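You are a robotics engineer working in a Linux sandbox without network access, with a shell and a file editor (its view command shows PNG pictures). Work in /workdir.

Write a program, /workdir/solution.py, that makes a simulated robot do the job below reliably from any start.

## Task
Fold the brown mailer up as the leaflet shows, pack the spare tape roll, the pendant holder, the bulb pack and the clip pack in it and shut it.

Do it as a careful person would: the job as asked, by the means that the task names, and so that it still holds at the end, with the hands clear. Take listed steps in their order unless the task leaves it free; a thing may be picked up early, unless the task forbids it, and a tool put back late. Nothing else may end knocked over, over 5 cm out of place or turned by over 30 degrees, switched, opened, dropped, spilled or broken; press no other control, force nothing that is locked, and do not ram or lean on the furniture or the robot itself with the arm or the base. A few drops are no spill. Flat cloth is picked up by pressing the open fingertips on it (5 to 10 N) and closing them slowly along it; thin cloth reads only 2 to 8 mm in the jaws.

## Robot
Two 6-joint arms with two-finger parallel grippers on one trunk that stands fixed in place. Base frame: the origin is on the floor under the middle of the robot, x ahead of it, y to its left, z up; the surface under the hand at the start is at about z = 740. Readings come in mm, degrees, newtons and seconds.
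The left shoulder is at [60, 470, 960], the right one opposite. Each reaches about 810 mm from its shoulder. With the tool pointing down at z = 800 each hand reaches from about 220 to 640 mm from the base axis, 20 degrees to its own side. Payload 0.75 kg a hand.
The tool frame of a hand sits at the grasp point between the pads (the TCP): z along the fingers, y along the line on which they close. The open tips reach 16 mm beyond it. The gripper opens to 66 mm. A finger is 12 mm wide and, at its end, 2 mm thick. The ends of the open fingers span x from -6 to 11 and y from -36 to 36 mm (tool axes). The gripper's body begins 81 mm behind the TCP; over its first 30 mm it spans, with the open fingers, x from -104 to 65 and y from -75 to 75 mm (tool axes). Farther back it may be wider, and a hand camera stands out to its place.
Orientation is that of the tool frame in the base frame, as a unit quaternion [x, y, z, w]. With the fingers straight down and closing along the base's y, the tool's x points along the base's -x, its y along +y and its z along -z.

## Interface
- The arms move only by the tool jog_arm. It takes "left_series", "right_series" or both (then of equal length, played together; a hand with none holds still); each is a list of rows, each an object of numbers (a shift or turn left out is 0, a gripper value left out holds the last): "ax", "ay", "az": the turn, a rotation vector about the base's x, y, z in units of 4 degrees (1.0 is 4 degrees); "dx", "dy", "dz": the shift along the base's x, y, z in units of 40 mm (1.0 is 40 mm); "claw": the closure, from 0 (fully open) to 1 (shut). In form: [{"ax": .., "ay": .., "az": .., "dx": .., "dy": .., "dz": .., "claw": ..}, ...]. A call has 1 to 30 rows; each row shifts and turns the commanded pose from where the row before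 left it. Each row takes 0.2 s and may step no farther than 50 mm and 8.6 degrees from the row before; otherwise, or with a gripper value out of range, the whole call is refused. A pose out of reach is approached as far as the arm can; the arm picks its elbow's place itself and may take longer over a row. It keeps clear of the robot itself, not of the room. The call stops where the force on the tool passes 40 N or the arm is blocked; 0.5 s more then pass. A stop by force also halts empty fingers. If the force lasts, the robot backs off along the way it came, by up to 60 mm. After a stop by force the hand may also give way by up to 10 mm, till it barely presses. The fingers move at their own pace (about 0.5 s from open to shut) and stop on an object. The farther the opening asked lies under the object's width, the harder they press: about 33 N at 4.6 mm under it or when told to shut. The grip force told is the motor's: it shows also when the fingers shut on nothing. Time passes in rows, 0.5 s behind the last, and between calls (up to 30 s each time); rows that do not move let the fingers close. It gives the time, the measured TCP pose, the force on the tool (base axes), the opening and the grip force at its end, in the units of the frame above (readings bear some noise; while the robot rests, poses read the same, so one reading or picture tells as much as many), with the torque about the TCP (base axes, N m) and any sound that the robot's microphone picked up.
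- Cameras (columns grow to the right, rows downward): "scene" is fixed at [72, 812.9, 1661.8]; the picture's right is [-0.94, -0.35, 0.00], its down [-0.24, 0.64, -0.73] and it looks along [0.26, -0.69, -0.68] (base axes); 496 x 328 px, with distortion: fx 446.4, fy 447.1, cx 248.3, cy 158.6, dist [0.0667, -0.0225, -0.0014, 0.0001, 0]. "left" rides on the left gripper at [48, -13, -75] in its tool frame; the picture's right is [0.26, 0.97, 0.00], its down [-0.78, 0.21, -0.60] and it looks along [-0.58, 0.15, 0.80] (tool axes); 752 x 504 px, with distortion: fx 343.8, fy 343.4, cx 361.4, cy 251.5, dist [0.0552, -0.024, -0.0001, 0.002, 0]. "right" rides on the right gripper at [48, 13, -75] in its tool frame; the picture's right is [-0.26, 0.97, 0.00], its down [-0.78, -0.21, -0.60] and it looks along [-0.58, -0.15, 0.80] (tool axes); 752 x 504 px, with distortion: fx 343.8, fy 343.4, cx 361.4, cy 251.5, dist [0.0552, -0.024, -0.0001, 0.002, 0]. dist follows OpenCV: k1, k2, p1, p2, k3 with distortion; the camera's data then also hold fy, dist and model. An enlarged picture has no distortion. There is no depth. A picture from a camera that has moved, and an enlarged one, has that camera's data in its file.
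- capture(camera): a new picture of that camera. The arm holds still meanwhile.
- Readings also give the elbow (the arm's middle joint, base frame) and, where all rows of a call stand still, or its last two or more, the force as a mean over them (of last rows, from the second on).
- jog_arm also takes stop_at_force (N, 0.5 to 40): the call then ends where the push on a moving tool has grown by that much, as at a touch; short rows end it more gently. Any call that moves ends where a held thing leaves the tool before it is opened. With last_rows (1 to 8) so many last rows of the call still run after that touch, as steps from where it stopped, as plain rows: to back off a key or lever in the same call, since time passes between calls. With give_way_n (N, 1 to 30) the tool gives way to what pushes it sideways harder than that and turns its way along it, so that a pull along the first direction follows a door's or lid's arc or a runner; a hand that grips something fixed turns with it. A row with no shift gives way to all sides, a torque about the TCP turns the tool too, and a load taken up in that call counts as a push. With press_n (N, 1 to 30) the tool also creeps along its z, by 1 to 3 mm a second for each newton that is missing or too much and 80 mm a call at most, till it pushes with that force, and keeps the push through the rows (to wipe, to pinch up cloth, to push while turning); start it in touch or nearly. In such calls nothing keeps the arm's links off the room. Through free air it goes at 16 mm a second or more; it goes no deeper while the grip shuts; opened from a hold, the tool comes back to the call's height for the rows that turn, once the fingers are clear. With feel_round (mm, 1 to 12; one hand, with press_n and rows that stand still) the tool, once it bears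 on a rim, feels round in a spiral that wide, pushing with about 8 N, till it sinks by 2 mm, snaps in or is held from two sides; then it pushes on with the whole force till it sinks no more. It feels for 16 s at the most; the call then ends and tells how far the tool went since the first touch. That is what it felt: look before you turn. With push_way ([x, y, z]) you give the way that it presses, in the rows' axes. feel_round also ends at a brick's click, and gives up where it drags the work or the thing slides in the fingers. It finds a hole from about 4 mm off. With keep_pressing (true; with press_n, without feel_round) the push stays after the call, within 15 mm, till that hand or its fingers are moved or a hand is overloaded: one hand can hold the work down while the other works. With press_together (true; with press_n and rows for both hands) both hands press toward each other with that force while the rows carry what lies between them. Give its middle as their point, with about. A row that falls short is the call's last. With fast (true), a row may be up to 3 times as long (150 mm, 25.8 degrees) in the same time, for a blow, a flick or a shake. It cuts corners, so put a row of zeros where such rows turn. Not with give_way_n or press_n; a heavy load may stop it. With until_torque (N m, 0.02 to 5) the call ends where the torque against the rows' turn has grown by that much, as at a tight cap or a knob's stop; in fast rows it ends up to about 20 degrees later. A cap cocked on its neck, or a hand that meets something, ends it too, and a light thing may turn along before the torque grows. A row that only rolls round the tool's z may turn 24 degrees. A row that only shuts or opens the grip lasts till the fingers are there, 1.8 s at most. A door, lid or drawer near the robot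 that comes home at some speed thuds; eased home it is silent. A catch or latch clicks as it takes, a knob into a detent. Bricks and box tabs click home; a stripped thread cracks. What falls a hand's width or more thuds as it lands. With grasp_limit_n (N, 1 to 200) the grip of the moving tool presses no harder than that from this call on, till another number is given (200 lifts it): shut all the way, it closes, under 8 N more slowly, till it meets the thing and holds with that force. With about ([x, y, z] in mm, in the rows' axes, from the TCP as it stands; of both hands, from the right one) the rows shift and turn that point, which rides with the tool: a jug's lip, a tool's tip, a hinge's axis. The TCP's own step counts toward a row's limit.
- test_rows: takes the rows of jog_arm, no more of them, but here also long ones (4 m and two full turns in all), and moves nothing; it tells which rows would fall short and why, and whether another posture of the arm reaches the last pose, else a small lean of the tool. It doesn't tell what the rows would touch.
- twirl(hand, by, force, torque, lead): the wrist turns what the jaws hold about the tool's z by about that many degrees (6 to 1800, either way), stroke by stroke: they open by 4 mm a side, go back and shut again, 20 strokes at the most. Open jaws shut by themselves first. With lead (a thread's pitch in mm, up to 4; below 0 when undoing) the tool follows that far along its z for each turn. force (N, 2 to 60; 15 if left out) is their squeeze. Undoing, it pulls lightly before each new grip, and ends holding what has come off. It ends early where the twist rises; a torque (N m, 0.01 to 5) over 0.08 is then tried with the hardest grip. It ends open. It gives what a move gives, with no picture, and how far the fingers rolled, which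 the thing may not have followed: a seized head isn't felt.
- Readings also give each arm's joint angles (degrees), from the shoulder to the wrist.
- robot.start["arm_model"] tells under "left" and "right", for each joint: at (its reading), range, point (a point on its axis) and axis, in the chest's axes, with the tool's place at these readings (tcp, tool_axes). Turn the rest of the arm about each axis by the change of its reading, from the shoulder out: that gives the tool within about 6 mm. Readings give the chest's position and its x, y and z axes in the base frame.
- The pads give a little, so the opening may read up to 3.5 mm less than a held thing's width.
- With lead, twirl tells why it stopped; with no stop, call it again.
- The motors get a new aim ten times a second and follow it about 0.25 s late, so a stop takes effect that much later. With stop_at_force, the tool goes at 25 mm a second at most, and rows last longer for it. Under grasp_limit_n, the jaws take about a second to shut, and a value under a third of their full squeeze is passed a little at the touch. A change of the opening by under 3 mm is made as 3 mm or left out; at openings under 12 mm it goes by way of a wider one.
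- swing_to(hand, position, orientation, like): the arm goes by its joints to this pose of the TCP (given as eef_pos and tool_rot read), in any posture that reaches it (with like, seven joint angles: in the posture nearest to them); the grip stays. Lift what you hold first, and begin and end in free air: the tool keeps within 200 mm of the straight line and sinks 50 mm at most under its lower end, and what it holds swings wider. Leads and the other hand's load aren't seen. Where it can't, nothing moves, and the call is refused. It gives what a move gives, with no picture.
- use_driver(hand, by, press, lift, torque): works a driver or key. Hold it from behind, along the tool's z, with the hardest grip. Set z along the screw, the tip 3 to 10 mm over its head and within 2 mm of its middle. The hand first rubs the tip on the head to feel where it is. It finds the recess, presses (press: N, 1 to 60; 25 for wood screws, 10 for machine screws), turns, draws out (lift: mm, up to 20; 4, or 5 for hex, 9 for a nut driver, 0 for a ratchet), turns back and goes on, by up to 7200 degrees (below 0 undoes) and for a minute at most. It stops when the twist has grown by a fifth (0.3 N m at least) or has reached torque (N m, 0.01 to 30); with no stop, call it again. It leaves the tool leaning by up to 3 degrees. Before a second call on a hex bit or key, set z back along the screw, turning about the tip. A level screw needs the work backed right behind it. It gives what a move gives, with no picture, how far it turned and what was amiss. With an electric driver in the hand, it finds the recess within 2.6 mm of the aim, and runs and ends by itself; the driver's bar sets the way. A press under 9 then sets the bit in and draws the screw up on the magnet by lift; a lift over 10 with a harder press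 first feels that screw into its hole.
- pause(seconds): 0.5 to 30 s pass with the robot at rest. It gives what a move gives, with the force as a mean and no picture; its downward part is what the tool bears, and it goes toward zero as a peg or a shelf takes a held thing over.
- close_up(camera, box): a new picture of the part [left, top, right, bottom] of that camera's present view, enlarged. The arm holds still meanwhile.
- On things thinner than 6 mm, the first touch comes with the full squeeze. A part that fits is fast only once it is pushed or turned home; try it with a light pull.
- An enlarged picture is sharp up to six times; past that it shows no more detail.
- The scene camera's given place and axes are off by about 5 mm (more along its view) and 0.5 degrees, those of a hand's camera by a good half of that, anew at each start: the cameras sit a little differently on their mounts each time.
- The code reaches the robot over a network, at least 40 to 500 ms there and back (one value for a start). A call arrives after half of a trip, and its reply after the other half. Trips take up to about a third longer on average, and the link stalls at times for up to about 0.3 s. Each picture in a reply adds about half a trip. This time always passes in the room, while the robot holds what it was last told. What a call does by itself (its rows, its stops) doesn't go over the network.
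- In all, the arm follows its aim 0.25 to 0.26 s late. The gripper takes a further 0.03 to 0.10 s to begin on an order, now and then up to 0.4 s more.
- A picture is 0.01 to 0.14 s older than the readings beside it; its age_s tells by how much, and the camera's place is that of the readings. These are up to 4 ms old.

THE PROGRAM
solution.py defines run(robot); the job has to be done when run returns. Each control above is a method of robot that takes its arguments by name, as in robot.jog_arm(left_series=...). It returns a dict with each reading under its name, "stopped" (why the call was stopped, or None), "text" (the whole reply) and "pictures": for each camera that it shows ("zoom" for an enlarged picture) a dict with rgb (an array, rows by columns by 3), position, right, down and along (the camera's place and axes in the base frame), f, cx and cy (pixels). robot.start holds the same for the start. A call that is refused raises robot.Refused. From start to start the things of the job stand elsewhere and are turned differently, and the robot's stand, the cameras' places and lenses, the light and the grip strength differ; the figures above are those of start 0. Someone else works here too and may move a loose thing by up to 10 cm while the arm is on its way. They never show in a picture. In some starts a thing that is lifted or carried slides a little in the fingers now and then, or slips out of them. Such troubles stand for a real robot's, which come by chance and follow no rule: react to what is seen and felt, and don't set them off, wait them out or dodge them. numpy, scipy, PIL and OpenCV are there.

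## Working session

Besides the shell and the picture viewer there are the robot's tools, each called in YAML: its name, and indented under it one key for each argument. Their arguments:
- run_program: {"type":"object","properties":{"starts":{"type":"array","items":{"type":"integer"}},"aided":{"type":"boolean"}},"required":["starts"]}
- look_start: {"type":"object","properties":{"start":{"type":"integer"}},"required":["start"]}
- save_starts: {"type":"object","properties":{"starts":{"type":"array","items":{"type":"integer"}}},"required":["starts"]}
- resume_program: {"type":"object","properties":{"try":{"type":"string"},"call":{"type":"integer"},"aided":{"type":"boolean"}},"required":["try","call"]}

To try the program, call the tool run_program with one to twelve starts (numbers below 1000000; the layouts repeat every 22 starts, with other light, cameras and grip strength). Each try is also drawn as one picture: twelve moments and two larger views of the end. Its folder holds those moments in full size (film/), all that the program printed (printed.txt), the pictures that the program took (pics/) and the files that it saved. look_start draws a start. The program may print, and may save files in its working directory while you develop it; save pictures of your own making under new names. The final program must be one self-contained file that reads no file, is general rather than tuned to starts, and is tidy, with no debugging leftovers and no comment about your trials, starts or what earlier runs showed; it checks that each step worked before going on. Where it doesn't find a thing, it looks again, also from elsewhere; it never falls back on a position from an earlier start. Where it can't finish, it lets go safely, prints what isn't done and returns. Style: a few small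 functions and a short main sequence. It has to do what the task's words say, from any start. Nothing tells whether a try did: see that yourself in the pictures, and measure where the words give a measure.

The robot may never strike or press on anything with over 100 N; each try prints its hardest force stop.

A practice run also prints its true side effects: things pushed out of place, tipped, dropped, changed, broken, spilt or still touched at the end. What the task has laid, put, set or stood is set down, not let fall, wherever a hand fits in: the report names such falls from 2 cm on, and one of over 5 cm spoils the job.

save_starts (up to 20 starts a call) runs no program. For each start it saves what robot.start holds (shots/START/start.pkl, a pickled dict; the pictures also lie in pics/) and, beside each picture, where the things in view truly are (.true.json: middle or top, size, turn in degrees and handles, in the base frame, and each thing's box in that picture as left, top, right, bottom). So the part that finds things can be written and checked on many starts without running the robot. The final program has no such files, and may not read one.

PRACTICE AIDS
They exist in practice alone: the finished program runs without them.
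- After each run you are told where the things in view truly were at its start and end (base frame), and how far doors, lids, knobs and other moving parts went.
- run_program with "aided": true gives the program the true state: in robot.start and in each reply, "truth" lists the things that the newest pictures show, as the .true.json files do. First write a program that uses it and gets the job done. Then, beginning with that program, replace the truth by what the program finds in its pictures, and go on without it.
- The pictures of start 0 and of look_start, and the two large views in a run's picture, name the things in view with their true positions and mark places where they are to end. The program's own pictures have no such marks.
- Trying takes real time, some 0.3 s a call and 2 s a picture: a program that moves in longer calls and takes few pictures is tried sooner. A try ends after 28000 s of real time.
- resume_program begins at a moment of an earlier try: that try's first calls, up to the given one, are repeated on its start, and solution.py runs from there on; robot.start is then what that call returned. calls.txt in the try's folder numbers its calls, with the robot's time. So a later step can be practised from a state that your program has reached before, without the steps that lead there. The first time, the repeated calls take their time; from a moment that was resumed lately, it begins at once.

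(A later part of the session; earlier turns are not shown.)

```bash
cd /workdir && cp -r dev dev_080 && cat dev/base.py dev/arm.py dev/model.py dev/mailer.py
```

```text
"""Folds a mailer up, packs four items in it and shuts it.

The hands' cameras calibrate both arms on the flat blank and then keep a model of the mailer, its place and the angle
of every crease, up to date. Card springs back, so each flap is bent well past square. Every step is checked in new
pictures and done again if need be. The main sequence is at the end. Units: mm, degrees, newtons.
"""
import re
from contextlib import suppress

import cv2
import numpy as np
from scipy.ndimage import binary_fill_holes, gaussian_filter, map_coordinates
from scipy.optimize import least_squares
from scipy.spatial.transform import Rotation as Rot

X, Y, Z = np.eye(3)
TABLE = 740.0
TABLE_COLOUR = np.array([79, 111, 108])
TIP = np.array([2.9, 0, 16])                            # the middle of the fingertips in the tool frame
JOINTS = [0, 1, 3, 4, 5, 6]                             # the six joints that move, among the seven read
FRICTION = np.array([.18, 1.05, .5, .22, .3, .3])       # dead band of each joint, degrees
STIFFNESS = np.array([43, 265, 227, 10.4, 37, 10.4])    # of each joint, N m a radian


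class Failed(Exception):
    """A step that could not be done."""


class Unreachable(Failed):
    """A move that was not even begun."""


def unit(v):
    v = np.asarray(v, float)
    return v / np.linalg.norm(v)


def rotv(v):
    return Rot.from_rotvec(v).as_matrix()


def logr(R):
    return Rot.from_matrix(R).as_rotvec()


def rot(axis, deg):
    return cv2.Rodrigues(unit(axis) * np.radians(deg))[0]


def frame(z, x):
    z = unit(z)
    x = unit(np.asarray(x, float) - np.dot(x, z) * z)
    return np.column_stack([x, np.cross(z, x), z])


def aim(az, tilt, roll=0):
    """Tool pointing down, leaning by tilt towards azimuth az; at roll 0 its camera is underneath."""
    return rot(Z, az) @ rot(Y, -tilt) @ np.diag([-1., 1, -1]) @ rot(Z, roll)


# ---------------------------------------------------------------- the arms

class Chain:
    """Kinematics of one arm; err holds joint offsets, a base shift, two link stretches and a base tilt."""

    def __init__(self, model, chest, err=np.zeros(13)):
        self.err, self.at = err, np.array(model['at'])[JOINTS] - err[:6]
        self.range = np.array(model['range'])[JOINTS]
        pts = np.vstack([np.array(model['point'])[JOINTS], model['tcp']]) + chest + err[6:9]
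        pts[2:] += err[9] * unit(pts[2] - pts[1])
        pts[4:] += err[10] * unit(pts[4] - pts[2])
        tilt = rotv(np.radians([*err[11:], 0]))
        pts = (pts - pts[0]) @ tilt.T + pts[0]
        self.points, self.tcp = pts[:6], pts[6]
        self.axes = np.array([tilt @ unit(model['axis'][i]) for i in JOINTS])
        u, _, v = np.linalg.svd(np.array(model['tool_axes']).T)
        self.R = tilt @ u @ v

    def fk(self, q):
        R, t, pts, axes = np.eye(3), np.zeros(3), [], []
        for p, a, Ri in zip(self.points, self.axes, rotv(self.axes * np.radians(q - self.at)[:, None])):
            pts.append(R @ p + t)
            axes.append(R @ a)
            t = t + R @ (p - Ri @ p)
            R = R @ Ri
        return R @ self.tcp + t, R @ self.R, np.array(pts), np.array(axes)

    def jac(self, q):
        p, R, pts, axes = self.fk(q)
        return p, R, np.vstack([np.cross(axes, p - pts).T, axes.T])

    def ik(self, p, R, q, steps=40):
        W = np.r_[1, 1, 1, 200, 200, 200]
        for _ in range(steps):
            p0, R0, J = self.jac(q)
            e = np.r_[p - p0, logr(R @ R0.T)] * W
            if np.linalg.norm(e) < 0.03:
                break
            J = J * W[:, None]
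            d = np.linalg.solve(J.T @ J + 25 * np.eye(6), J.T @ e)
            d *= min(1, 0.35 / np.abs(d).max())
            q = np.clip(q + np.degrees(d), self.range[:, 0] + 2, self.range[:, 1] - 2)
        return q, np.linalg.norm(e)

    def posture(self, p, R, flip=False):
        """Joint values for a pose, worked out afresh: elbow up, wrist bent down (or, with flip, over)."""
        pts, q = self.points, self.at.copy()
        wrist = p - R[:, 2] * np.linalg.norm(self.tcp - pts[4]) - pts[1]
        old = pts[4] - pts[1]
        q[0] += np.degrees(np.arctan2(wrist[1], wrist[0]) - np.arctan2(old[1], old[0])) * self.axes[0][2]
        a, b = np.linalg.norm(pts[2] - pts[1]), np.linalg.norm(pts[4] - pts[2])
        angles = []
        for w in (wrist, old):
            c = np.clip(np.linalg.norm(w), 60, a + b - 1)
            angles.append((np.arctan2(w[2], np.hypot(*w[:2])) + np.arccos((a * a + c * c - b * b) / (2 * a * c)),
                           np.arccos((a * a + b * b - c * c) / (2 * a * b))))
        q[1:3] -= np.degrees(np.subtract(*angles))
        q[3:] = 0
        _, R0, _, axes = self.fk(q)
        B = frame(axes[3], np.cross(axes[4], axes[3]))
        w = Rot.from_matrix(B.T @ R @ R0.T @ B).as_euler('ZYZ', degrees=True)
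        if flip:
            w = np.array([w[0] + 180, -w[1], w[2] + 180])
        q[3:] = (w * [1, 1, np.sign(axes[3] @ axes[5])] + 180) % 360 - 180
        return q

    def sag(self, q):
        """How far the weight of the arm pulls each joint off its command, degrees."""
        p, R, pts, axes = self.fk(q)
        masses = [(0.8, (pts[1] + pts[2]) / 2), (0.55, (pts[2] + pts[3]) / 2), (0.4, (pts[3] + pts[4]) / 2),
                  (0.1, pts[4]), (0.7, p - R[:, 2] * 115)]
        moment = [sum(m * 9.81e-3 * (c - pts[j]) for m, c in masses[max(j - 1, 0):]) for j in range(6)]
        load = np.sum(np.cross(moment, -Z) * axes, 1)
        return np.array([0, .18, .12, .6, .4, 0]) * load


class Arm:
    """One arm, moved in true (calibrated) coordinates; poses are those of the fingertips' middle."""

    def __init__(self, name, start):
        self.name = name
        self.side, self.letter = (1, 'L') if name == 'left' else (-1, 'R')
        self.model, self.chest = start['arm_model'][name], np.array(start['chest position'])
        self.nominal = self.true = Chain(self.model, self.chest)
        self.mount = np.zeros(6)                            # how far the camera is off its given place
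        self.width, self.source = 66.0, None                # the opening asked for; where a held item was taken
        self.push, self.pusher = np.zeros(3), np.zeros(3)   # the force to exert; where, from the fingertips' middle
        self.read(start)
        self.cmd, self.goal, self.lean = np.r_[self.q, 66], self.q.copy(), np.zeros(6)

    def read(self, reply):
        get = lambda key: np.array(reply[f'{self.name}_{key}'], float)
        self.read_p, self.read_R = get('eef_pos'), Rot.from_quat(get('tool_rot')).as_matrix()
        q = get('joint angles')[JOINTS]
        p, R, J = self.nominal.jac(q)
        J = J[:3] * np.radians(1)
        self.q = q + np.linalg.solve(J.T @ J + 9 * np.eye(6), J.T @ (self.read_p - p))
        self.opening, self.force = float(get('opening')), get('force')

    def halt(self):
        self.goal, self.cmd, self.push = self.q.copy(), np.r_[self.q - self.true.sag(self.q), self.width], np.zeros(3)

    def pose(self, q=None):
        p, R = self.true.fk(self.q if q is None else q)[:2]
        return p + R @ TIP, R

    def pressing(self):
        return self.push[2] < -8

    def follows(self, within, trouble):
        """Makes sure that the fingertips are about where they should be."""
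        if np.linalg.norm(self.pose()[0] - self.pose(self.goal)[0]) > within:
            raise Failed(trouble)

    def reaches(self, p, R):
        return self.true.ik(p - R @ TIP, R, self.goal)[1] < .1

    def solve(self, p, R, q=None):
        q, miss = self.true.ik(p - R @ TIP, R, self.goal if q is None else q)
        if miss > 1.5:
            raise Unreachable(f'the {self.name} hand cannot reach {np.round(p)}')
        return q

    def line(self, poses, speed, turn):
        """Joints, force and opening for rows of 0.2 s along straight lines through poses (p, R[, force[, opening]])."""
        (p0, R0), rest, q = self.pose(self.goal), np.r_[self.push, self.width], self.goal
        out = [np.r_[q, rest]]
        for p, R, *more in poses:
            w, new = logr(R @ R0.T), np.r_[(*more, rest[len(np.r_[(*more, [])]):])]
            n = max(1, int(np.ceil(max(np.linalg.norm(p - p0) / speed, np.degrees(np.linalg.norm(w)) / turn) * 5)))
            for t in np.arange(1, n + 1) / n:
                q = self.solve(p0 + (p - p0) * t, rotv(w * t) @ R0, q)
                out.append(np.r_[q, rest + (new - rest) * t])
            p0, R0, rest = p, R, new
        return np.array(out)

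    def commands(self, path, relax):
        """Commands that lead each joint by its friction, sag and load, and at last rest in the dead band."""
        out = []
        for point in path:
            q, self.push, self.width = point[:6], point[6:9], point[9]
            step, self.goal = q - self.goal, q
            self.lean = np.where(np.abs(step) > 0.02, np.sign(step), self.lean)
            out.append(np.r_[q + FRICTION * self.lean - self.true.sag(q) + self.strain(q), self.width])
        if relax:
            out += [out[-1], out[-1] - np.r_[FRICTION * self.lean, 0]]
            self.lean = np.zeros(6)
        return out

    def strain(self, q):
        """How far the commands must lead for the fingertips to exert the force self.push."""
        p, R, J = self.true.jac(q)
        return np.degrees(J.T @ np.r_[self.push, np.cross(R @ (TIP + self.pusher), self.push)] / 1000 / STIFFNESS)

    def row(self, cmd):
        (p0, R0), (p1, R1) = self.nominal.fk(self.cmd[:6])[:2], self.nominal.fk(cmd[:6])[:2]
        values = np.r_[(p1 - p0) / 40, np.degrees(logr(R1 @ R0.T)) / 4, np.clip(1 - cmd[6] / 66, 0, 1)]
        self.cmd = cmd
        return dict(zip(('dx', 'dy', 'dz', 'ax', 'ay', 'az', 'claw'), map(float, values)))

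    def step_size(self, a, b):
        """In rows. Where the wrist is nearly straight its joints spin, and the arm only follows short rows."""
        (p0, R0), (p1, R1) = self.nominal.fk(a[:6])[:2], self.nominal.fk(b[:6])[:2]
        turn, spin = np.degrees(np.linalg.norm(logr(R1 @ R0.T))), np.abs(b - a)[:6].max()
        return max(np.linalg.norm(p1 - p0) / 48, turn / 8.3, spin / 12)


class Rig:
    """Both arms and the cameras."""

    def __init__(self, robot):
        self.robot, self.clicks = robot, 0
        self.left, self.right = Arm('left', robot.start), Arm('right', robot.start)
        self.arms = self.working = (self.left, self.right)

    def call(self, tool, **args):
        try:
            reply = getattr(self.robot, tool)(**args)
        except self.robot.Refused as why:
            raise Unreachable(f'{tool} was refused: {why}')
        self.clicks += str(reply.get('heard')).count('click')
        if 'left_eef_pos' in reply:
            for arm in self.arms:
                arm.read(reply)
        return reply

    def swing(self, arm, p, R, flip=False):
        """A joint move through free air."""
        q = arm.solve(p, R, arm.nominal.posture(p - R @ TIP, R, flip))
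        self.command(arm, q + FRICTION * np.sign(q - arm.q) - arm.true.sag(q))
        arm.goal, arm.lean, arm.push = q, np.zeros(6), np.zeros(3)

    def command(self, arm, joints):
        """Sets the arm's command outright."""
        p, R = arm.nominal.fk(joints)[:2]
        for _ in range(3):
            reply = self.call('swing_to', hand=arm.name, position=p.tolist(), like=np.insert(joints, 2, 0).tolist(),
                              orientation=Rot.from_matrix(R).as_quat().tolist())
            if 'left the tool' not in (reply['stopped'] or ''):
                break
        arm.cmd = np.r_[joints, arm.cmd[6]]
        if reply['stopped']:
            arm.halt()
            raise Failed(f'the {arm.name} arm was stopped: {reply["stopped"]}')

    def resume(self, arm, joints):
        """Takes a move up again after a stop, which has set the command to the measured pose."""
        try:
            self.command(arm, joints)
        except Unreachable:
            arm.cmd = np.r_[arm.q, arm.cmd[6]]

    def play(self, cmds, **options):
        """Sends joint commands, one list an arm, as rows. Card sliding out of the fingers is no reason to stop."""
        todo = [{arm: c[min(k, len(c) - 1)] for arm, c in cmds.items()} for k in range(max(map(len, cmds.values())))]
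        while todo:
            rows, done = {arm: [] for arm in cmds}, []
            for k, aims in enumerate(todo):
                parts = int(max(arm.step_size(arm.cmd, c) for arm, c in aims.items()) * 1.05) + 1
                if len(done) + parts > 30:
                    break
                done += [k + 1] * parts
                for arm, c in aims.items():
                    rows[arm] += [arm.row(q) for q in np.linspace(arm.cmd, c, parts + 1)[1:]]
            reply = self.call('jog_arm', **{arm.name + '_series': r for arm, r in rows.items()}, **options)
            why = reply['stopped'] or ('out of reach' if 'out of reach' in reply['text'] else '')
            if 'left the tool' in why:
                done = done[:int(re.search(r'row (\d+)', why)[1])]
                for arm, c in todo[done[-1] - 1].items():
                    self.resume(arm, c[:6])
            elif why:
                for arm in cmds:
                    arm.halt()
                raise Failed(f'a move was stopped: {why}')
            todo = todo[done[-1]:]

    def move(self, paths, speed=120, turn=35, relax=True, **options):
        """Moves the fingertips along lists of poses, {arm: [(p, R), ...]}, the arms keeping in step."""
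        self.working = tuple(paths)
        lines = {arm: arm.line(poses, speed, turn) for arm, poses in paths.items()}
        n = max(len(q) for q in lines.values())
        for arm, q in lines.items():
            at = np.linspace(0, len(q) - 1, n)[1:]
            lines[arm] = np.column_stack([np.interp(at, np.arange(len(q)), c) for c in q.T])
        return self.play({arm: arm.commands(q, relax) for arm, q in lines.items()}, **options)

    def settle(self, *arms, tol=1.0, tries=4):
        """Works off what friction has left of a move through free air."""
        lead = {(arm, way): 0.8 * FRICTION for arm in arms for way in (1, -1)}
        for _ in range(tries):
            cmds, ways = {}, {}
            for arm in arms:
                (p, R), (pg, Rg) = arm.pose(), arm.pose(arm.goal)
                if np.linalg.norm(p - pg) > 11:
                    raise Failed(f'the {arm.name} hand is held up')
                if np.linalg.norm(p - pg) > tol or np.linalg.norm(logr(R @ Rg.T)) > 0.012:
                    ways[arm] = np.sign(arm.goal - arm.q) * (np.abs(arm.goal - arm.q) > 0.05)
                    rest = arm.goal - arm.true.sag(arm.goal)
                    push = rest + ways[arm] * np.where(ways[arm] > 0, lead[arm, 1], lead[arm, -1])
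                    cmds[arm] = [np.r_[c, arm.width] for c in (push, push, rest)]
            if not cmds:
                break
            self.play(cmds)
            for (arm, way), value in lead.items():
                value += 0.8 * way * (arm.goal - arm.q) * (ways.get(arm, 0) == way)
                np.minimum(value, 1.6 * FRICTION + .6, out=value)

    def grip(self, arms, opening, limit=200):
        for arm in arms:
            arm.width = opening
        self.play({arm: [np.r_[arm.cmd[:6], opening]] for arm in arms}, grasp_limit_n=limit)

    def picture(self, camera):
        """A picture free of colour cast, with its camera put where it truly is."""
        pic = dict(self.call('capture', camera=camera)['pictures'][camera])
        pic['rgb'] = balanced(pic['rgb'])
        axes = np.column_stack([pic['right'], pic['down'], pic['along']])
        if camera == 'scene':
            pic['p'], pic['R'] = pic['position'], axes
        else:
            arm = getattr(self, camera)
            pic['q'] = arm.q.copy()
            pic['on_tool'] = arm.read_R.T @ (pic['position'] - arm.read_p), arm.read_R.T @ axes
            pic['p'], pic['R'] = hand_camera(arm.true, arm.mount, pic)
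        return pic


def balanced(rgb):
    """Scales the colours so that the table, the greenest large thing in view, always looks the same."""
    small = cv2.resize(np.float32(rgb), None, fx=.25, fy=.25, interpolation=cv2.INTER_AREA).reshape(-1, 3) + 1
    small = small[small[:, 1] >= np.percentile(small[:, 1], 40)]
    green = small[:, 1] / small[:, 0]
    table = np.median(small[green >= 0.88 * np.percentile(green, 88)], 0)
    return np.uint8(np.clip(rgb * (TABLE_COLOUR / table), 0, 255))


def hand_camera(chain, mount, pic):
    p, R = chain.fk(pic['q'])[:2]
    return p + R @ (pic['on_tool'][0] + mount[:3]), R @ rotv(mount[3:] / 300) @ pic['on_tool'][1]


def project(pic, P, pose=None):
    p, R = pose or (pic['p'], pic['R'])
    c = (np.asarray(P, float) - p) @ R
    z = np.maximum(c[..., 2], 1e-3)
    x, y = np.clip(c[..., 0] / z, -1.6, 1.6), np.clip(c[..., 1] / z, -1.6, 1.6)
    k = pic.get('dist')
    if k is not None:
        r2 = x * x + y * y
        g = 1 + k[0] * r2 + k[1] * r2 * r2
        x, y = x * g + 2 * k[2] * x * y + k[3] * (r2 + 2 * x * x), y * g + k[2] * (r2 + 2 * y * y) + 2 * k[3] * x * y
    return np.stack([pic['f'] * x + pic['cx'], pic.get('fy', pic['f']) * y + pic['cy']], -1)


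# ---------------------------------------------------------------- the mailer
# On the blank, u runs from the front wall towards the lid and v to the left, both from the middle of the base.
# Panels that come in pairs end in L or R; 'bear' and 'fear' are the ears of the back and the front wall.

def mirror(points):
    return [(u, -v) for u, v in points[::-1]]


def both(points):
    return points + mirror(points)


def blank_panels():
    """For each panel: the one it hangs on, a point of their crease, the way out from there, and its outline."""
    notch = [(-114.5 + 10.5 * np.sin(a), 10.5 * np.cos(a)) for a in np.radians([60, 30, 0])]
    corner = [(254 + 22 * np.sin(a), 56 + 22 * np.cos(a)) for a in np.linspace(0, np.pi / 2, 5)]
    panels = {'base': (None, (0, 0), (1, 0), both([(-56.5, 93.4), (56.5, 93.4)])),
              'front': ('base', (-56.5, 0), (-1, 0), both(notch + [(-114.5, 91), (-56.5, 91)]) + [(-104, 0)]),
              'back': ('base', (56.5, 0), (1, 0), both([(56.5, 91), (114.5, 91)])),
              'lid': ('back', (114.5, 0), (1, 0), both([(114.5, 83.3), (225.5, 83.3)])),
              'tuck': ('lid', (224.2, 0), (1, 0), both([(224.2, 78)] + corner))}
    outer = [(-56.5, 93.4), (-58, 101), (-58, 152.7), (58, 152.7), (58, 101), (56.5, 93.4)]
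    top = [(-54, 151.4), (-54, 158.4), (54, 158.4), (54, 151.4)]
    inner = [(17.5, 215.4), (19.5, 218.4), (37.5, 218.4), (39.5, 215.4), (51, 215.4), (54, 158.4)]
    ear = [(59.7, 90), (59.7, 138.5), (63.5, 142.3), (97.3, 142.3), (111, 117.5), (112.7, 90)]
    wing = [(117.5, 82.1), (119, 90), (122.5, 98), (128, 105.5), (135, 113), (148, 123), (163, 132), (201.5, 132),
            (218.5, 82.1)]
    opposite = lambda points: [(-u, v) for u, v in points[::-1]]
    for s, n in ((1, 'L'), (-1, 'R')):
        for name, parent, crease, outline in (('outer', 'base', 93.4, outer), ('top', 'outer' + n, 151.4, top),
                                              ('inner', 'top' + n, 158.4, opposite(inner) + inner),
                                              ('bear', 'back', 90, ear), ('fear', 'front', 90, opposite(ear)),
                                              ('wing', 'lid', 82.1, wing)):
            panels[name + n] = parent, (0, crease * s), (0, s), outline if s > 0 else mirror(outline)
    return panels


PANELS = blank_panels()


def on_table(pose, uv, z=TABLE + 3):
    """Points of a thing that lies at pose (x, y, turn), in the room."""
    c, s = np.cos(np.radians(pose[2])), np.sin(np.radians(pose[2]))
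    return np.c_[pose[0] + c * uv[:, 0] - s * uv[:, 1], pose[1] + s * uv[:, 0] + c * uv[:, 1], np.full(len(uv), z)]


class Mailer:
    """Where the mailer lies and how far its creases are bent; v, az and roll are given as for the left arm."""

    def __init__(self, pose, angles=()):
        self.pose, self.angles = np.array(pose, float), {**dict.fromkeys(PANELS, 0.0), **dict(angles)}

    def moved(self, by, **bent):
        return Mailer(self.pose + by, {**self.angles, **bent})

    def at(self, u, v, z):
        return on_table(self.pose, np.array([[u, v]], float), TABLE + z)[0]

    def way(self, u, v, z=0):
        return rot(Z, self.pose[2]) @ [u, v, z]

    def frames(self, **bent):
        """For each panel, the turn and shift that take its flat (u, v, height over the card's middle) into the room."""
        out = {'base': (rot(Z, self.pose[2]), self.at(0, 0, 1.5))}
        for name, (parent, hinge, way, _) in PANELS.items():
            if parent:
                (R, t), a = out[parent], np.r_[hinge, 0]
                turn = rot(np.cross(np.r_[way, 0], Z), bent.get(name, self.angles[name]))
                out[name] = R @ turn, t + R @ (a - turn @ a)
        return out

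    def on(self, panel, u, v, h, **bent):
        R, t = self.frames(**bent)[panel]
        return R @ [u, v, h] + t

    def local(self, p):
        return rot(Z, -self.pose[2]) @ (p - self.at(0, 0, 0))

    def aim(self, arm, az, tilt, roll=0):
        return aim(az * arm.side + self.pose[2], tilt, roll * arm.side)

    def hand(self, arm, u, v, z, *lean):
        return self.at(u, v * arm.side, z), self.aim(arm, *lean)
```

```bash
cd /workdir && cat dev/steps.py
```

```text
# ---------------------------------------------------------------- small moves
# A pose is (place, orientation[, force to exert[, opening]]) of the fingertips' middle.

def moment(length, angle):
    """About how hard a crease of that length resists at that angle, N mm."""
    return 0.017 * length * min(angle, 0.425 * angle + 7.5)


def finger(p, R, opening, way):
    """The hand's pose that puts at p the fingertip that lies towards way."""
    return p - R[:, 1] * np.sign(R[:, 1] @ way) * opening / 2, R


def touching(p, R):
    """The pose in which the lowest corner of the fingertips is at p's height."""
    return p + Z * (5.4 * abs(R[2, 0]) + 1.5 * abs(R[2, 1])), R


def lift(rig, *arms, to=130):
    """Takes the hands straight up."""
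    poses = {arm: arm.pose(arm.goal) for arm in arms}
    rig.move({arm: [(p + Z, R, 0 * Z), (np.r_[p[:2], TABLE + to], R)] for arm, (p, R) in poses.items()})


def park(rig, *arms):
    for arm in arms:
        rig.swing(arm, np.array([330, 430. * arm.side, 1000]), aim(0, 0))


def put_back(rig, arm):
    """Sets an item that is still in the grip down where it was taken."""
    source, arm.source = arm.source, None
    if source and arm.opening > 18:
        arm.halt()
        rig.resume(arm, arm.cmd[:6])
        lift(rig, arm, to=95)
        rig.move({arm: [(np.r_[source[0][:2], TABLE + 95], source[1]), source]})


def let_go(rig, arm):
    """Lifts fingers that press, or else stops pushing and opens them a little."""
    arm.pusher = np.zeros(3)
    if arm.pressing():
        return lift(rig, arm, to=arm.pose()[0][2] - TABLE + 15)
    arm.halt()
    rig.resume(arm, arm.cmd[:6])
    if arm.opening > 1:
        rig.grip([arm], min(arm.opening + 14, 66))


def back_off(rig, arm):
    p, R = arm.pose(arm.goal)
    if p[2] < TABLE + 200:
        rig.move({arm: [(p - 25 * R[:, 2] + 4 * Z, R), (p - 70 * R[:, 2] + 25 * Z, R)]})


def watch(rig, arm, further=0):
    """A picture of the work place from this hand's side."""
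    rig.grip([arm], 66)
    rig.swing(arm, np.array([320, (170. + 25 * further) * arm.side, 990 + 25 * further]), aim(-72 * arm.side, 18))
    return prepare(rig.picture(arm.name))


def press(rig, poses):
    """Sets fingertips down from just above and presses with them: {arm: (p, R, force)}."""
    rig.move({arm: [(p + 7 * Z, R)] for arm, (p, R, _) in poses.items()})
    rig.settle(*poses, tol=0.7)
    rig.move({arm: [(p - Z, R), (p - Z, R), (p - 2 * Z, R, force)] for arm, (p, R, force) in poses.items()},
             speed=40, relax=False)


def drag(rig, box, goal):
    """Slides the mailer to a pose with a fingertip on either side; the one with the longer way presses harder."""
    u = {arm: np.clip(305 - box.at(0, 120 * arm.side, 0)[0], -20, 50) for arm in rig.arms}
    spot = lambda m, arm, z=1: touching(m.at(u[arm], 120 * arm.side, z),
                                        aim(np.clip(m.pose[2], -12, 12) - 90 * arm.side, 27, -90 * arm.side))
    rig.grip(rig.arms, 0)
    for arm in rig.arms:
        rig.swing(arm, *spot(box, arm, 90))
    way = [Mailer(box.pose + (goal - box.pose) * t) for t in np.linspace(0, 1, 7)[1:]]
    far = {arm: np.linalg.norm(spot(way[-1], arm)[0] - spot(box, arm)[0]) for arm in rig.arms}
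    press(rig, {arm: (*spot(box, arm, 3), -Z * (5.5 + 8 * far[arm] / sum(far.values()))) for arm in rig.arms})
    rig.move({arm: [spot(m, arm) for m in way] for arm in rig.arms}, speed=50, relax=False)
    box.pose = np.array(goal, float)
    for _ in range(6):
        lag = {arm: (spot(box, arm)[0] - arm.pose()[0]) * [1, 1, 0] for arm in rig.arms}
        slipped = box.way(0, 1) * ((lag[rig.left] - lag[rig.right]) @ box.way(0, 1)) / 2
        lag = {arm: lag[arm] - slipped * arm.side for arm in rig.arms}
        if max(map(np.linalg.norm, lag.values())) < 3:
            break
        rig.move({arm: [(arm.pose(arm.goal)[0] + lag[arm].clip(-12, 12), spot(box, arm)[1])] for arm in rig.arms},
                 speed=20, relax=False)
    rig.move({arm: [spot(box, arm)] for arm in rig.arms})
    lift(rig, *rig.arms, to=90)


def pin(rig, box, arm, u, v, az, tilt, roll, force=14, opening=56):
    """Holds the base down with both fingertips."""
    p, R = touching(*box.hand(arm, u, v, 3, az, tilt, roll))
    rig.grip([arm], opening)
    rig.swing(arm, p + box.way(-25, 50 * arm.side, 110), R)
    rig.move({arm: [(p + box.way(-10, 0, 70), R)]})
    press(rig, {arm: (p, R, -force * Z)})


def unpin(rig, box, arm, up=70):
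    p, R = arm.pose(arm.goal)
    rig.move({arm: [(p + Z, R, 0 * Z), (p + box.way(-up / 7, 0, up), R),
                    (p + box.way(-20, 170 * arm.side, up + 30), R)]})


# ---------------------------------------------------------------- folding the tray

def pinch_up(rig, box, arm, u, v, az):
    """Lifts a side flap: one fingertip holds the card down, the other bears on the cut edge, and the hand turns."""
    way = box.way(0, arm.side)
    leaning = lambda angle: rot(np.cross(way, Z), angle) @ box.aim(arm, az, 0)
    p, R = finger(box.at(u, (v + 5.5 - 66) * arm.side, 3), leaning(-2.5), 66, -way)
    holder = -Y * np.sign(R[:, 1] @ way)
    rig.grip([arm], 66)
    rig.swing(arm, p + 100 * Z, R)
    arm.pusher = holder * 25
    press(rig, {arm: (p, R, -12 * Z)})
    rig.grip([arm], 52, 7)
    (p, R), arm.pusher = arm.pose(), holder * 30
    pivot = np.r_[(p + R @ holder * arm.opening / 2)[:2], TABLE + 1]
    pose = lambda angle: finger(pivot, leaning(angle), 60, -way)
    turn = next((angle for angle in (36, 34, 32) if arm.reaches(*pose(angle + 1))), 29)
    rig.move({arm: [pose(a) for a in np.r_[np.linspace(-2.5, -1, 6), np.linspace(0, turn, 8)]]}, relax=False)
    p, R = pose(turn)
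    arm.pusher, arm.width = np.zeros(3), 66
    rig.move({arm: [(p + 6 * Z, R, 0 * Z), (p - 12 * R[:, 2] + 20 * Z, leaning(turn * .8)), (p + 80 * Z, leaning(0))]},
             grasp_limit_n=200)


def scoop_wall(rig, box, arm, wall, r=37):
    """Slides a finger in under a lifted ear, raises the wall with it and grips the ear."""
    s, w = arm.side, 1 if wall == 'back' else -1

    def pose(v, angle, h, opening=30, pull=0):
        R = box.aim(arm, -90, 56 - angle / 10, w * angle - 90)
        inward = box.frames(**{wall: angle})[wall][0][:, 2]
        force = inward * moment(190, angle) / r + box.way(0, s * pull)
        return *finger(box.on(wall, w * (56.5 + r), v * s, h, **{wall: angle}), R, opening, -inward), force, opening

    rig.grip([arm], 30)
    p, R, *_ = pose(151, 0, 2)
    rig.swing(arm, p + 70 * Z, R, flip=(w > 0) == (s > 0))
    for height in (3, 0):
        rig.move({arm: [(p + height * Z, R)]})
        rig.settle(arm, tol=.7)
    under = [pose(138, 0, 2), pose(124, 0, 6), pose(100, 0, 3), pose(80, 3, 1)]
    rig.move({arm: under + [pose(80, a, 0) for a in np.linspace(8, 65, 7)]}, speed=40, relax=False)
    rig.move({arm: [pose(84, 65, -1.5, 13), pose(100, 65, -1.5, 13, 1), pose(100, 65, -1.5, 0)]}, relax=False)
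    if arm.opening < 1:
        raise Failed(f'the ear of the {wall} wall is not in the grip')
    return pose(100, 65, 0)[1]


def turn_wall(rig, box, arm, other, wall, R, top=146, r=37):
    """Turns a wall far past upright by its gripped ear, so that it springs back to stand."""
    s, w = arm.side, 1 if wall == 'back' else -1
    ear = wall[0] + 'ear' + arm.letter
    back = box.frames(**{wall: 65})[wall][0].T @ -R[:, 2]
    first = np.degrees(np.arctan2(back[2], abs(back[1])))
    hold = box.frames(**{wall: 65, ear: first})[ear][0].T @ R

    def pose(angle, load=1):
        bent = np.interp(angle, [65, 100, 146], [first, -4, -32])
        turn, shift = box.frames(**{wall: angle, ear: bent})[ear]
        return turn @ [w * (56.5 + r), 98 * s, 0] + shift, turn @ hold, -Z * np.interp(angle, [100, 140], [2, 5 * load])

    rig.move({arm: [pose(72)]}, relax=False)
    unpin(rig, box, other, 20)
    pin(rig, box, other, 0, 178, -90, 30, 0)
    rig.move({arm: [pose(a) for a in np.linspace(80, top, 10)]}, speed=60, relax=False)
    rig.move({arm: [pose(a, .3) for a in np.linspace(top - 6, 82, 8)]}, speed=60, relax=False)
    p, R, _ = pose(82)
    rig.move({arm: [(p, R, 0 * Z, 40), (p, R), (p - 60 * R[:, 2], R), (p - 60 * R[:, 2] + 50 * Z, R)]})
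    box.angles[wall], box.angles[ear] = 75, -8


def crease_wall(rig, box, arm, other, wall):
    """Presses a raised wall over till it nearly lies on the base, so that it springs back to upright."""
    w, first = 1 if wall == 'back' else -1, box.angles[wall]

    def pose(angle, load=1, gap=4):
        turn, shift = box.frames(**{wall: angle})[wall]
        R = box.aim(arm, *((-130, np.interp(angle, [105, 160], [52, 18]), 30) if w > 0 else (0, 12, 180)))
        force = np.interp(angle, [first, 140, 150, 162], [0, 5, 8, 16]) * load
        box.angles[wall] = angle  # dev
        return turn @ [w * (56.5 + 45), 60 * arm.side, -gap] + shift, R, turn[:, 2] * force

    rig.grip([arm], 0)
    p, R, _ = pose(first, 0, 22)
    away = box.at(100 * w, 175 * arm.side, 70), R
    rig.swing(arm, away[0] + 50 * Z, R)
    rig.move({arm: [away, (p, R)]})
    for a in np.r_[np.linspace(first, 145, 7), 150, 156, 162, 166]:
        rig.move({arm: [pose(a)]}, speed=60, relax=False)
    rig.call('pause', seconds=15)
    for a in np.linspace(160, 95, 7):
        rig.move({arm: [pose(a, .3)]}, speed=60, relax=False)
    rig.move({arm: [pose(90, 0, 30), away]})
    box.angles.update({wall: 94, wall[0] + 'earL': -45, wall[0] + 'earR': -45})
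    unpin(rig, box, other, 30)


def fold_ear(rig, box, arm, wall):
    """Pushes an ear round till it nearly meets its wall, so that it springs back to square."""
    s, w = arm.side, 1 if wall == 'back' else -1
    ear = wall[0] + 'ear' + arm.letter

    def pose(angle, reach=40, load=1, gap=6):
        turn, shift = box.frames(**{wall: min(box.angles[wall], 90), ear: angle})[ear]
        shift = shift + Z * np.interp(angle, [5, 60], [-3, 3])
        az = np.interp(angle, [40, 145], [-90, -70]) if w > 0 else np.interp(angle, [0, 50], [-102, -84])
        lean = -12 if w > 0 else np.interp(angle, [60, 140], [0, 12])
        R = rot(box.way(0, 1), lean) @ box.aim(arm, az, 47, -90)
        box.angles[ear] = angle  # dev
        return turn @ [w * 73, (90 + reach) * s, -gap] + shift, R, turn[:, 2] * moment(53, max(angle, 0)) / 40 * load

    rig.grip([arm], 0)
    p, R, _ = pose(0, 32, gap=55)
    rig.swing(arm, p + box.way(0, 45 * s, 50), R)
    rig.move({arm: [(p, R), pose(0, 32, gap=35)]})
    for a in np.linspace(0, 156 if w > 0 else 152, 12):
        rig.move({arm: [pose(a)]}, speed=70, relax=False)
        if a > 20:
            arm.follows(18, 'the ear is caught')
    rig.move({arm: [pose(a, load=k) for a, k in ((125, .6), (100, .3), (75, 0), (50, 0))] + [pose(35, 75, 0)]})
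    box.angles[ear] = 77
    lift(rig, arm, to=60)


def stand_wall(rig, box, arm, wall):
    """Sets a wall upright by pressing its folded ear down on the base."""
    w = 1 if wall == 'back' else -1
    pose = lambda u, v, z: box.hand(arm, w * u, v, z, -66 if w > 0 else -84, 52, -90)
    rig.grip([arm], 0)
    rig.swing(arm, *pose(30, 130, 95))
    rig.move({arm: [pose(30, 80, 72)]})
    rig.move({arm: [pose(30, 80, 57), (*pose(22, 80, 47), -4 * Z), pose(22, 80, 47), pose(22, 80, 47)]},
             speed=20, relax=False)
    rig.move({arm: [(*pose(22, 80, 70), 0 * Z), pose(22, 130, 95)]})


ROLLING = (62, 75, 90, 105, 120, 135, 148, 160), (45, 36, 28, 20, 14, 9, 4, 0)   # how the hand leans as a side rolls


def side_pose(box, arm, outer, total, reach, gap, tilt, opening, lower=False):
    """The pose with the inner (or lower) fingertip on the back of the inner wall, the side being bent so.

    outer is the outer wall's angle, total that of the two creases above it. With no opening given, the other
    fingertip bears on the outer wall.
    """
    n, out = arm.letter, box.way(0, arm.side)
    bent = {'outer' + n: outer, 'top' + n: total / 2, 'inner' + n: total / 2}
    turn, shift = box.frames(**bent)['inner' + n]
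    R = rot(out * arm.side, -np.interp(tilt, [20, 52], [24, 0])) @ box.aim(arm, -90, tilt, -90)
    p = turn @ [-4, (158.4 + reach) * arm.side, -gap] + shift
    if opening is None:
        turned, hinge = box.frames(**bent)['outer' + n][0][:, 2], box.at(0, 93.4 * arm.side, 1.5)
        opening = min((2.6 + turned @ (p - hinge)) / np.cos(np.radians(outer + tilt - 90)), 66)
    box.angles.update(bent)  # dev
    force = turn[:, 2] * np.interp(outer + total, [20, 120, 200, 240], [0, 1.2, 1.8, 0])
    return *finger(p, R, opening, out if lower else -out), force, opening


def scoop_side(rig, box, arm):
    """Slides a finger in under the lifted inner wall and bends the side up, so that it stays off the table."""
    def pose(outer, total, reach=38, gap=1.5):
        return side_pose(box, arm, outer, total, reach, gap, 56 - outer / 3, 36, lower=True)

    rig.grip([arm], 36)
    p, R, *_ = pose(0, 0, 66, -.5)
    rig.swing(arm, p + 70 * Z, R)
    for height in (3, 0):
        rig.move({arm: [(p + height * Z, R)]})
        rig.settle(arm, tol=.7)
    under = [pose(0, 0, 52, -.5), pose(0, 0, 40, -2.5), pose(4, 12)]
    rig.move({arm: under + [pose(a, 12 + a * .6) for a in np.linspace(12, 65, 6)]}, speed=50, relax=False)
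    rig.move({arm: [pose(45, 35), pose(25, 25), pose(15, 20, 50, 8), pose(15, 20, 85, 8)]})
    lift(rig, arm, to=110)
    box.angles.update({panel + arm.letter: angle for panel, angle in (('outer', 28), ('top', 8), ('inner', 14))})


def raise_side(rig, box, arm):
    """Stands the outer wall up by pushing on the inner one; gives how far that is rolled."""
    def pose(outer, total, tilt, opening, gap=1.5, reach=35):
        return side_pose(box, arm, outer, total, reach, gap, tilt, opening)

    rig.grip([arm], 10)
    p, R, *_ = pose(20, 18, 52, 10, 20, 85)
    rig.swing(arm, p + 60 * Z, R)
    rig.move({arm: [(p, R)]})
    rig.move({arm: [pose(20, 18, 52, 10, 20, 72), pose(20, 18, 52, 10, 16), pose(32, 28, 52, 10, 4),
                    pose(50, 40, 50, 30), pose(70, 52, 48, 50), pose(86, 62, 45, 56)]}, speed=60, relax=False)
    return 62


def catch_side(rig, box, arm):
    """Takes a side that has sprung half open between the fingers and stands its outer wall up."""
    outer, top, inner = (box.angles[panel + arm.letter] for panel in ('outer', 'top', 'inner'))
    first, last = np.array([outer, top + inner, 52]), np.array([90, min(top + inner + 20, 130), 0])
    last[2] = np.interp(last[1], *ROLLING)
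    poses = [side_pose(box, arm, outer, total, 35, 1.5, tilt, None)
             for outer, total, tilt in np.linspace(first, last, 6)]
    p, R, _, opening = poses[0]
    rig.grip([arm], min(opening + 16, 66))
    rig.swing(arm, p - 75 * R[:, 2], R)
    rig.move({arm: [(p - 3 * R[:, 2], R)]})
    rig.move({arm: poses}, speed=40, relax=False)
    return last[1]


def roll_side(rig, box, arm, rolled):
    """Rolls the inner wall on over the ears while the other finger keeps the outer wall upright."""
    pose = lambda total, reach=35: side_pose(box, arm, 90, total, reach, 1.5, np.interp(total, *ROLLING), None)
    arm.follows(14, 'the side is caught')
    rig.move({arm: [pose(total) for total in range(75, 136, 15) if total > rolled]}, speed=40, relax=False)
    arm.follows(14, 'the side is caught')
    p, R, *_ = pose(160, 43)
    rig.move({arm: [pose(148, 38), (p, R, -3 * Z, 26), (p, R), (p, R)]}, speed=40, relax=False)


def latch_side(rig, box, arm):
    """Squeezes the double wall and strokes it downwards till both tabs have clicked into their slots."""
    pose = lambda reach: side_pose(box, arm, 90, 180, reach, 1.5, 0, 9)[:2]
    heard = rig.clicks
    for squeeze in (14, 17, 20, 20, 24, 24):
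        rig.move({arm: [(*pose(33), 0 * Z, 20)]}, speed=40)
        rig.grip([arm], 0, squeeze)
        rig.call('pause', seconds=2)
        rig.move({arm: [(*pose(35), -16 * Z), (*pose(48), -16 * Z)]}, speed=4, relax=False)
        rig.move({arm: [(*pose(48), 0 * Z)] * 2}, relax=False)
        rig.grip([arm], 20)
        if rig.clicks > heard + 1:
            break
    rig.grip([arm], 30)
    lift(rig, arm, to=100)
    box.angles.update({panel + arm.letter: 89 for panel in ('outer', 'top', 'inner', 'bear', 'fear')})
    if rig.clicks == heard:
        raise Failed('the tabs did not click')


def press_side(rig, box, arm):
    """Presses the top of a double wall down, with the fingertips' edge across it and lower on the inside."""
    p, R = box.hand(arm, -4, 89, 62, -90, -8)
    R = rot(box.way(0, 1), -22) @ R
    rig.grip([arm], 0)
    rig.swing(arm, p + 60 * Z, R)
    press(rig, {arm: (p, R, -20 * Z)})
    rig.call('pause', seconds=3)
    arm.follows(14, 'the finger has slipped off')
    lift(rig, arm, to=100)
    box.angles.update({panel + arm.letter: 90 for panel in ('outer', 'top', 'inner')})


def hold_side(rig, box, arm, lean=24, goal=None):
    """Grips a finished side wall and, given a goal, slides the mailer there."""
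    def pose():
        p, R = box.hand(arm, -4, 89.9, 36, -90, 0, -90)
        return p, rot(box.way(0, 1), -lean) @ R

    p, R = pose()
    rig.grip([arm], 30)
    rig.swing(arm, p - 95 * R[:, 2], R)
    rig.move({arm: [(p - 45 * R[:, 2], R)]})
    rig.settle(arm)
    rig.move({arm: [(p, R)]})
    rig.grip([arm], 0, 20)
    if goal is not None:
        box.pose = goal * 1.0
        rig.move({arm: [pose()]}, speed=50, turn=20)
        rig.settle(arm)


def leave_side(rig, arm):
    rig.grip([arm], 30)
    p, R = arm.pose(arm.goal)
    rig.move({arm: [(p - 85 * R[:, 2], R)]})
    park(rig, arm)
```

```bash
cd /workdir && cat dev/lid.py dev/carry.py dev/exp38.py
```

```text
# ---------------------------------------------------------------- folding the lid

def clamp_pose(box, arm, u, v):
    return box.hand(arm, u, v, 104, -90, 53)


def fold_wing(rig, box, arm):
    """Pushes a wing round with one finger, the other being behind the lid, and squeezes it flat on the lid."""
    wing = 'wing' + arm.letter
    back = box.local(box.on('lid', 167, 0, 0))[0]

    def pose(angle, gap=1.5):
        turn, shift = box.frames(**{wing: angle})[wing]
        r = np.interp(angle, [60, 90], [38, 31])                # at last well short of the wing's edge
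        u, v, _ = box.local(turn @ [177, (82.1 + r) * arm.side, -gap] + shift)
        u -= np.interp(angle, [0, 30, 65, 100], [0, 7, 7, 0])   # the lid gives way
        opening = max(back + np.interp(angle, [100, 150], [8, 2]) - u, 8)
        box.angles[wing] = angle  # dev
        force = turn[:, 2] * moment(101, angle) / 38 * np.interp(angle, [120, 150], [1, 0])
        return *clamp_pose(box, arm, u + opening / 2, abs(v)), force, opening

    rig.grip([arm], 8)
    p, R, *_ = pose(0, 26)
    rig.swing(arm, p - 60 * R[:, 2], R)
    rig.move({arm: [(p, R), pose(0, 12), pose(15, 5)] + [pose(a) for a in np.linspace(30, 90, 5)]},
             speed=60, relax=False)
    rig.move({arm: [pose(a) for a in np.linspace(105, 150, 4)]}, speed=50, relax=False)
    rig.move({arm: [(*clamp_pose(box, arm, back - 2, 50), 0 * Z, 0)]}, speed=30)
    rig.call('pause', seconds=1)
    p, R = clamp_pose(box, arm, back - 22, 54)
    rig.move({arm: [(p, R, 0 * Z, 66), (p, R), (p - 110 * R[:, 2], R)]})
    box.angles[wing] = 96


def fold_tuck(rig, box, arm, top=118, r=36):
    """Grips the tuck flap by its faces and turns it over its crease."""
    hold = box.frames(back=90, lid=0, tuck=0)['tuck'][0].T @ box.aim(arm, -90, 60, 180)

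    def pose(angle, load=0):
        turn, shift = box.frames(tuck=angle)['tuck']
        p = turn @ [224.2 + r, 52 * arm.side, 0] + shift
        box.angles['tuck'] = angle  # dev
        return p, turn @ hold, unit(box.on('lid', 114.5, 52 * arm.side, 0) - p) * load

    first = box.angles['tuck']
    p, R, _ = pose(first)
    rig.grip([arm], 44)
    rig.swing(arm, p - 70 * R[:, 2], R)
    rig.move({arm: [(p, R)]})
    rig.settle(arm)
    rig.grip([arm], 0)
    rig.move({arm: [pose(a, min(a / 20, 2.5)) for a in np.linspace(first, top, 10)]}, speed=60, relax=False)
    rig.move({arm: [pose(a) for a in np.linspace(top - 10, 60, 5)]}, speed=60)
    rig.grip([arm], 30)
    p, R, _ = pose(60)
    rig.move({arm: [(p - 70 * R[:, 2], R)]})
    box.angles['tuck'] = 59


def pin_side(rig, box, arm):
    """Holds the mailer down by the top of a side wall, with the blunt corners of both fingertips."""
    (p, R), out = touching(*box.hand(arm, 0, 89.5, 62, -90, 62)), box.way(0, arm.side)
    rig.grip([arm], 56)
    rig.swing(arm, p - 50 * R[:, 2] + 40 * Z, R)
    press(rig, {arm: (p, R, -1.5 * out - 9 * Z)})
    if (arm.pose()[0] - arm.pose(arm.goal)[0]) @ (out - Z) > 3.5:   # they are sliding over the outer edge
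        lift(rig, arm, to=76)
        press(rig, {arm: (p - 3 * out, R, -1.5 * out - 9 * Z)})
    arm.follows(10, 'the fingers have slipped off the side wall')


def shut_lid(rig, box, arm, v=50):
    """Draws the lid down by its tuck flap, bends the flap in between both fingers and pushes the lid home."""
    first, rest = box.angles['lid'], box.angles['tuck']
    ahead = box.way(1, 0)
    hand = lambda tilt, lean=22: rot(np.cross(Z, ahead), -tilt) @ box.aim(arm, -90, lean)

    def pose(lid, tuck, reach=33, opening=None, gap=3.5):
        box.angles.update(lid=lid, tuck=tuck)  # dev
        front, rear = box.on('tuck', 224.2 + reach, v, -gap, lid=lid, tuck=tuck), box.on('lid', 196, v, -3.5, lid=lid)
        span = rear - front
        tilt = max(np.degrees(np.arctan2(span[2], span @ ahead)), 0)
        opening = opening or np.linalg.norm(span)
        panels = box.frames(lid=lid, tuck=tuck)
        force = panels['lid'][0][:, 2] * moment(166, max(lid, 0)) / 90 + panels['tuck'][0][:, 2] * (tuck - rest) / 33
        return *finger(front, hand(tilt, np.interp(lid, [5, 45], [42, 22])), opening, -ahead), force, opening

    def on_lid(lid, tilt, opening, force):
        return *finger(box.on('lid', 196, v, -3.5, lid=lid), hand(tilt), opening, ahead), -force * Z, opening

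    rig.grip([arm], 20)
    p, R, *_ = pose(first, rest, 8, 20, 14)
    rig.swing(arm, p + 40 * Z, R)
    rig.move({arm: [(p, R)]})
    rig.settle(arm)
    rig.move({arm: [pose(lid, rest + 2, 10, 20) for lid in np.linspace(first, 49, 6)]}, speed=50, relax=False)
    for poses in ([pose(50, rest + 8)], [pose(52, 85), pose(54, 100), pose(56, 116)], [pose(63, 116), pose(71, 111)],
                  [on_lid(72, 20, 50, 2), on_lid(74, 0, 56, 2)], [on_lid(82, 0, 56, 3)], [on_lid(92, 0, 56, 6)]):
        rig.move({arm: poses}, speed=30, relax=False)
        arm.follows(21, 'the lid is caught')
    box.angles.update(lid=90, tuck=90)
    lift(rig, arm, to=130)


# ---------------------------------------------------------------- moving the items

# where the left hand looks for items from: x, y, z, tilt
LOOKOUTS = ((310, 290, 1050, -8), (430, 270, 1050, -8), (285, 450, 1000, -10), (470, 430, 1000, 0),
            (380, 110, 1040, -8), (300, 190, 1040, -16))
# where each item goes: u, v, lean of the hand, height of the fingertips, width between them
SLOTS = {'tape roll': (23, 32, 28, 6, 49), 'pendant holder': (28, -36, 30, 10, 32),
         'bulb pack': (-24, 32, 0, 15, 56), 'clip pack': (-20, -33, 0, 10, 50)}


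def locate(rig, places, names, first=0):
    """Searches the table for items with the hands' cameras, from the given lookout on, and notes their places."""
    names = set(names)
    for x, y, z, tilt in LOOKOUTS[first:] + LOOKOUTS[:first]:
        for arm in rig.arms:
            rig.grip([arm], 66)
            rig.swing(arm, np.array([x, y * arm.side, z]), aim(0, tilt))
            pic = rig.picture(arm.name)
            park(rig, arm)
            for name in list(names):
                pose = find_item(pic, name)
                if pose is not None:
                    places[name] = pose
                    names.remove(name)
            if not names:
                return
    raise Failed(f'the {" and the ".join(names)} cannot be found')


def look_closely(rig, arm, name, p, R):
    """Where an item is, seen from just before the pose that grips it or else from farther back."""
    for back in (58, 95, 140):
        rig.move({arm: [(p - back * R[:, 2], R)]})
        seen = find_item(rig.picture(arm.name), name)
        if seen is not None:
            return seen
    raise Failed(f'the {name} is not where it was')


def take(rig, arm, places, name, hold):
    """Goes to an item, looks again from close by and grips it; hold gives the hand's pose for the item's."""
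    rig.grip([arm], 66)
    p, R = hold(places[name])
    rig.swing(arm, p - 95 * R[:, 2], R)
    for _ in range(4):
        before, places[name] = places[name], look_closely(rig, arm, name, p, R)
        p, R = hold(places[name])
        if np.linalg.norm((places[name] - before)[:2]) < 8:
            break
    rig.move({arm: [(p - 32 * R[:, 2], R)]})
    rig.settle(arm)
    rig.move({arm: [(p, R)]}, speed=60)
    rig.grip([arm], 0, 9)
    arm.source = p, R
    carry(rig, arm, name, [(p + 12 * Z, R)])


def carry(rig, arm, name, poses, **pace):
    """Moves an item and makes sure that it is still held."""
    rig.move({arm: poses}, **pace)
    if arm.opening < 18:
        raise Failed(f'the {name} is not in the grip')


def release(rig, arm, opening):
    arm.source = None
    rig.grip([arm], opening)


def distance(point, a, b):
    """From a point to the stretch between a and b."""
    return np.linalg.norm(a + (b - a) * np.clip((point - a) @ (b - a) / ((b - a) @ (b - a) + 1e-6), 0, 1) - point)


def put_aside(rig, places, name, x):
    """Carries an item just above the table to where it is out of the way of the folding."""
    arm = rig.left if places[name][1] > 0 else rig.right
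    others, goal = [p[:2] for n, p in places.items() if n != name], np.array([x, 480. * arm.side, 0])
    while any(np.linalg.norm(goal[:2] - p) < 75 for p in others):
        goal[0] += 15

    def hold(pose):
        gap = min((p - pose[:2] for p in others), key=np.linalg.norm, default=[200, 0])
        az = pose[2] if 'pack' in name else np.degrees(np.arctan2(gap[1], gap[0])) * (np.linalg.norm(gap) < 110)
        return np.r_[pose[:2], TABLE + 7], aim((az + 90) % 180 - 90, 0)

    take(rig, arm, places, name, hold)
    p, R = hold(places[name])
    up = Z * (42 if any(distance(q, p[:2], goal[:2]) < 72 for q in others) else 12)
    down = np.r_[goal[:2], TABLE + 7]
    carry(rig, arm, name, [(p + up, R), (down + up, aim(0, 0))])
    rig.move({arm: [(down - Z, aim(0, 0))]}, speed=40)
    release(rig, arm, 66)
    lift(rig, arm, to=100)
    places[name] = goal


def pack_item(rig, box, places, name):
    """Takes an item and sets it down in its place in the mailer."""
    arm = rig.left if places[name][1] > 0 else rig.right
    s, (u, v, lean, z, width) = arm.side, SLOTS[name]

    def heading(pose):
        natural = np.degrees(np.arctan2(pose[1] - 470 * s, pose[0] - 60)) + 60 * s
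        return natural + s * (((pose[2] + 90 - natural) * s + 45) % 180 - 45) * ('pack' in name)

    over = lambda u, v, h, turn=0: (box.at(u, v, z + h), aim(box.pose[2] + turn, lean, 180))
    take(rig, arm, places, name, lambda pose: (np.r_[pose[:2], TABLE + z], aim(heading(pose), lean, 180)))
    carry(rig, arm, name, [over(u - 10, 330 * s, 14, heading(places[name]) / 2), over(u - 10, 220 * s, 20, 10 * s)])
    carry(rig, arm, name, [over(u - 10, 180 * s, 78), over(u - 10, v, 78), over(u, v, 45)])
    rig.settle(arm)
    carry(rig, arm, name, [over(u, v, 2)], speed=40)
    release(rig, arm, width + 7)
    rig.move({arm: [over(u, v, 40), over(u - 10, v, 80), over(-40, 200 * s, 110)]})


def main(robot):
    """the old pin (to get the failed state), then the retry"""
    global pin_side
    rig,box,places=restore(robot,'/workdir/runs/077_start219/ck_908.pkl'); observe(rig,box); new=pin_side
    def old(rig,box,arm):
        global pin_side
        p, R = touching(*box.hand(arm, 0, 89.5+OUT, 62, -90, 62))
        rig.grip([arm], 56); rig.swing(arm, p - 50 * R[:, 2] + 40 * Z, R); press(rig, {arm: (p, R, box.way(0, -1.5 * arm.side, -9))})
        print('old pin',arm.pose()[0]-arm.pose(arm.goal)[0]); pin_side=new
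    OUT=5.5; pin_side=old
    shut(rig,box); print('done')
```

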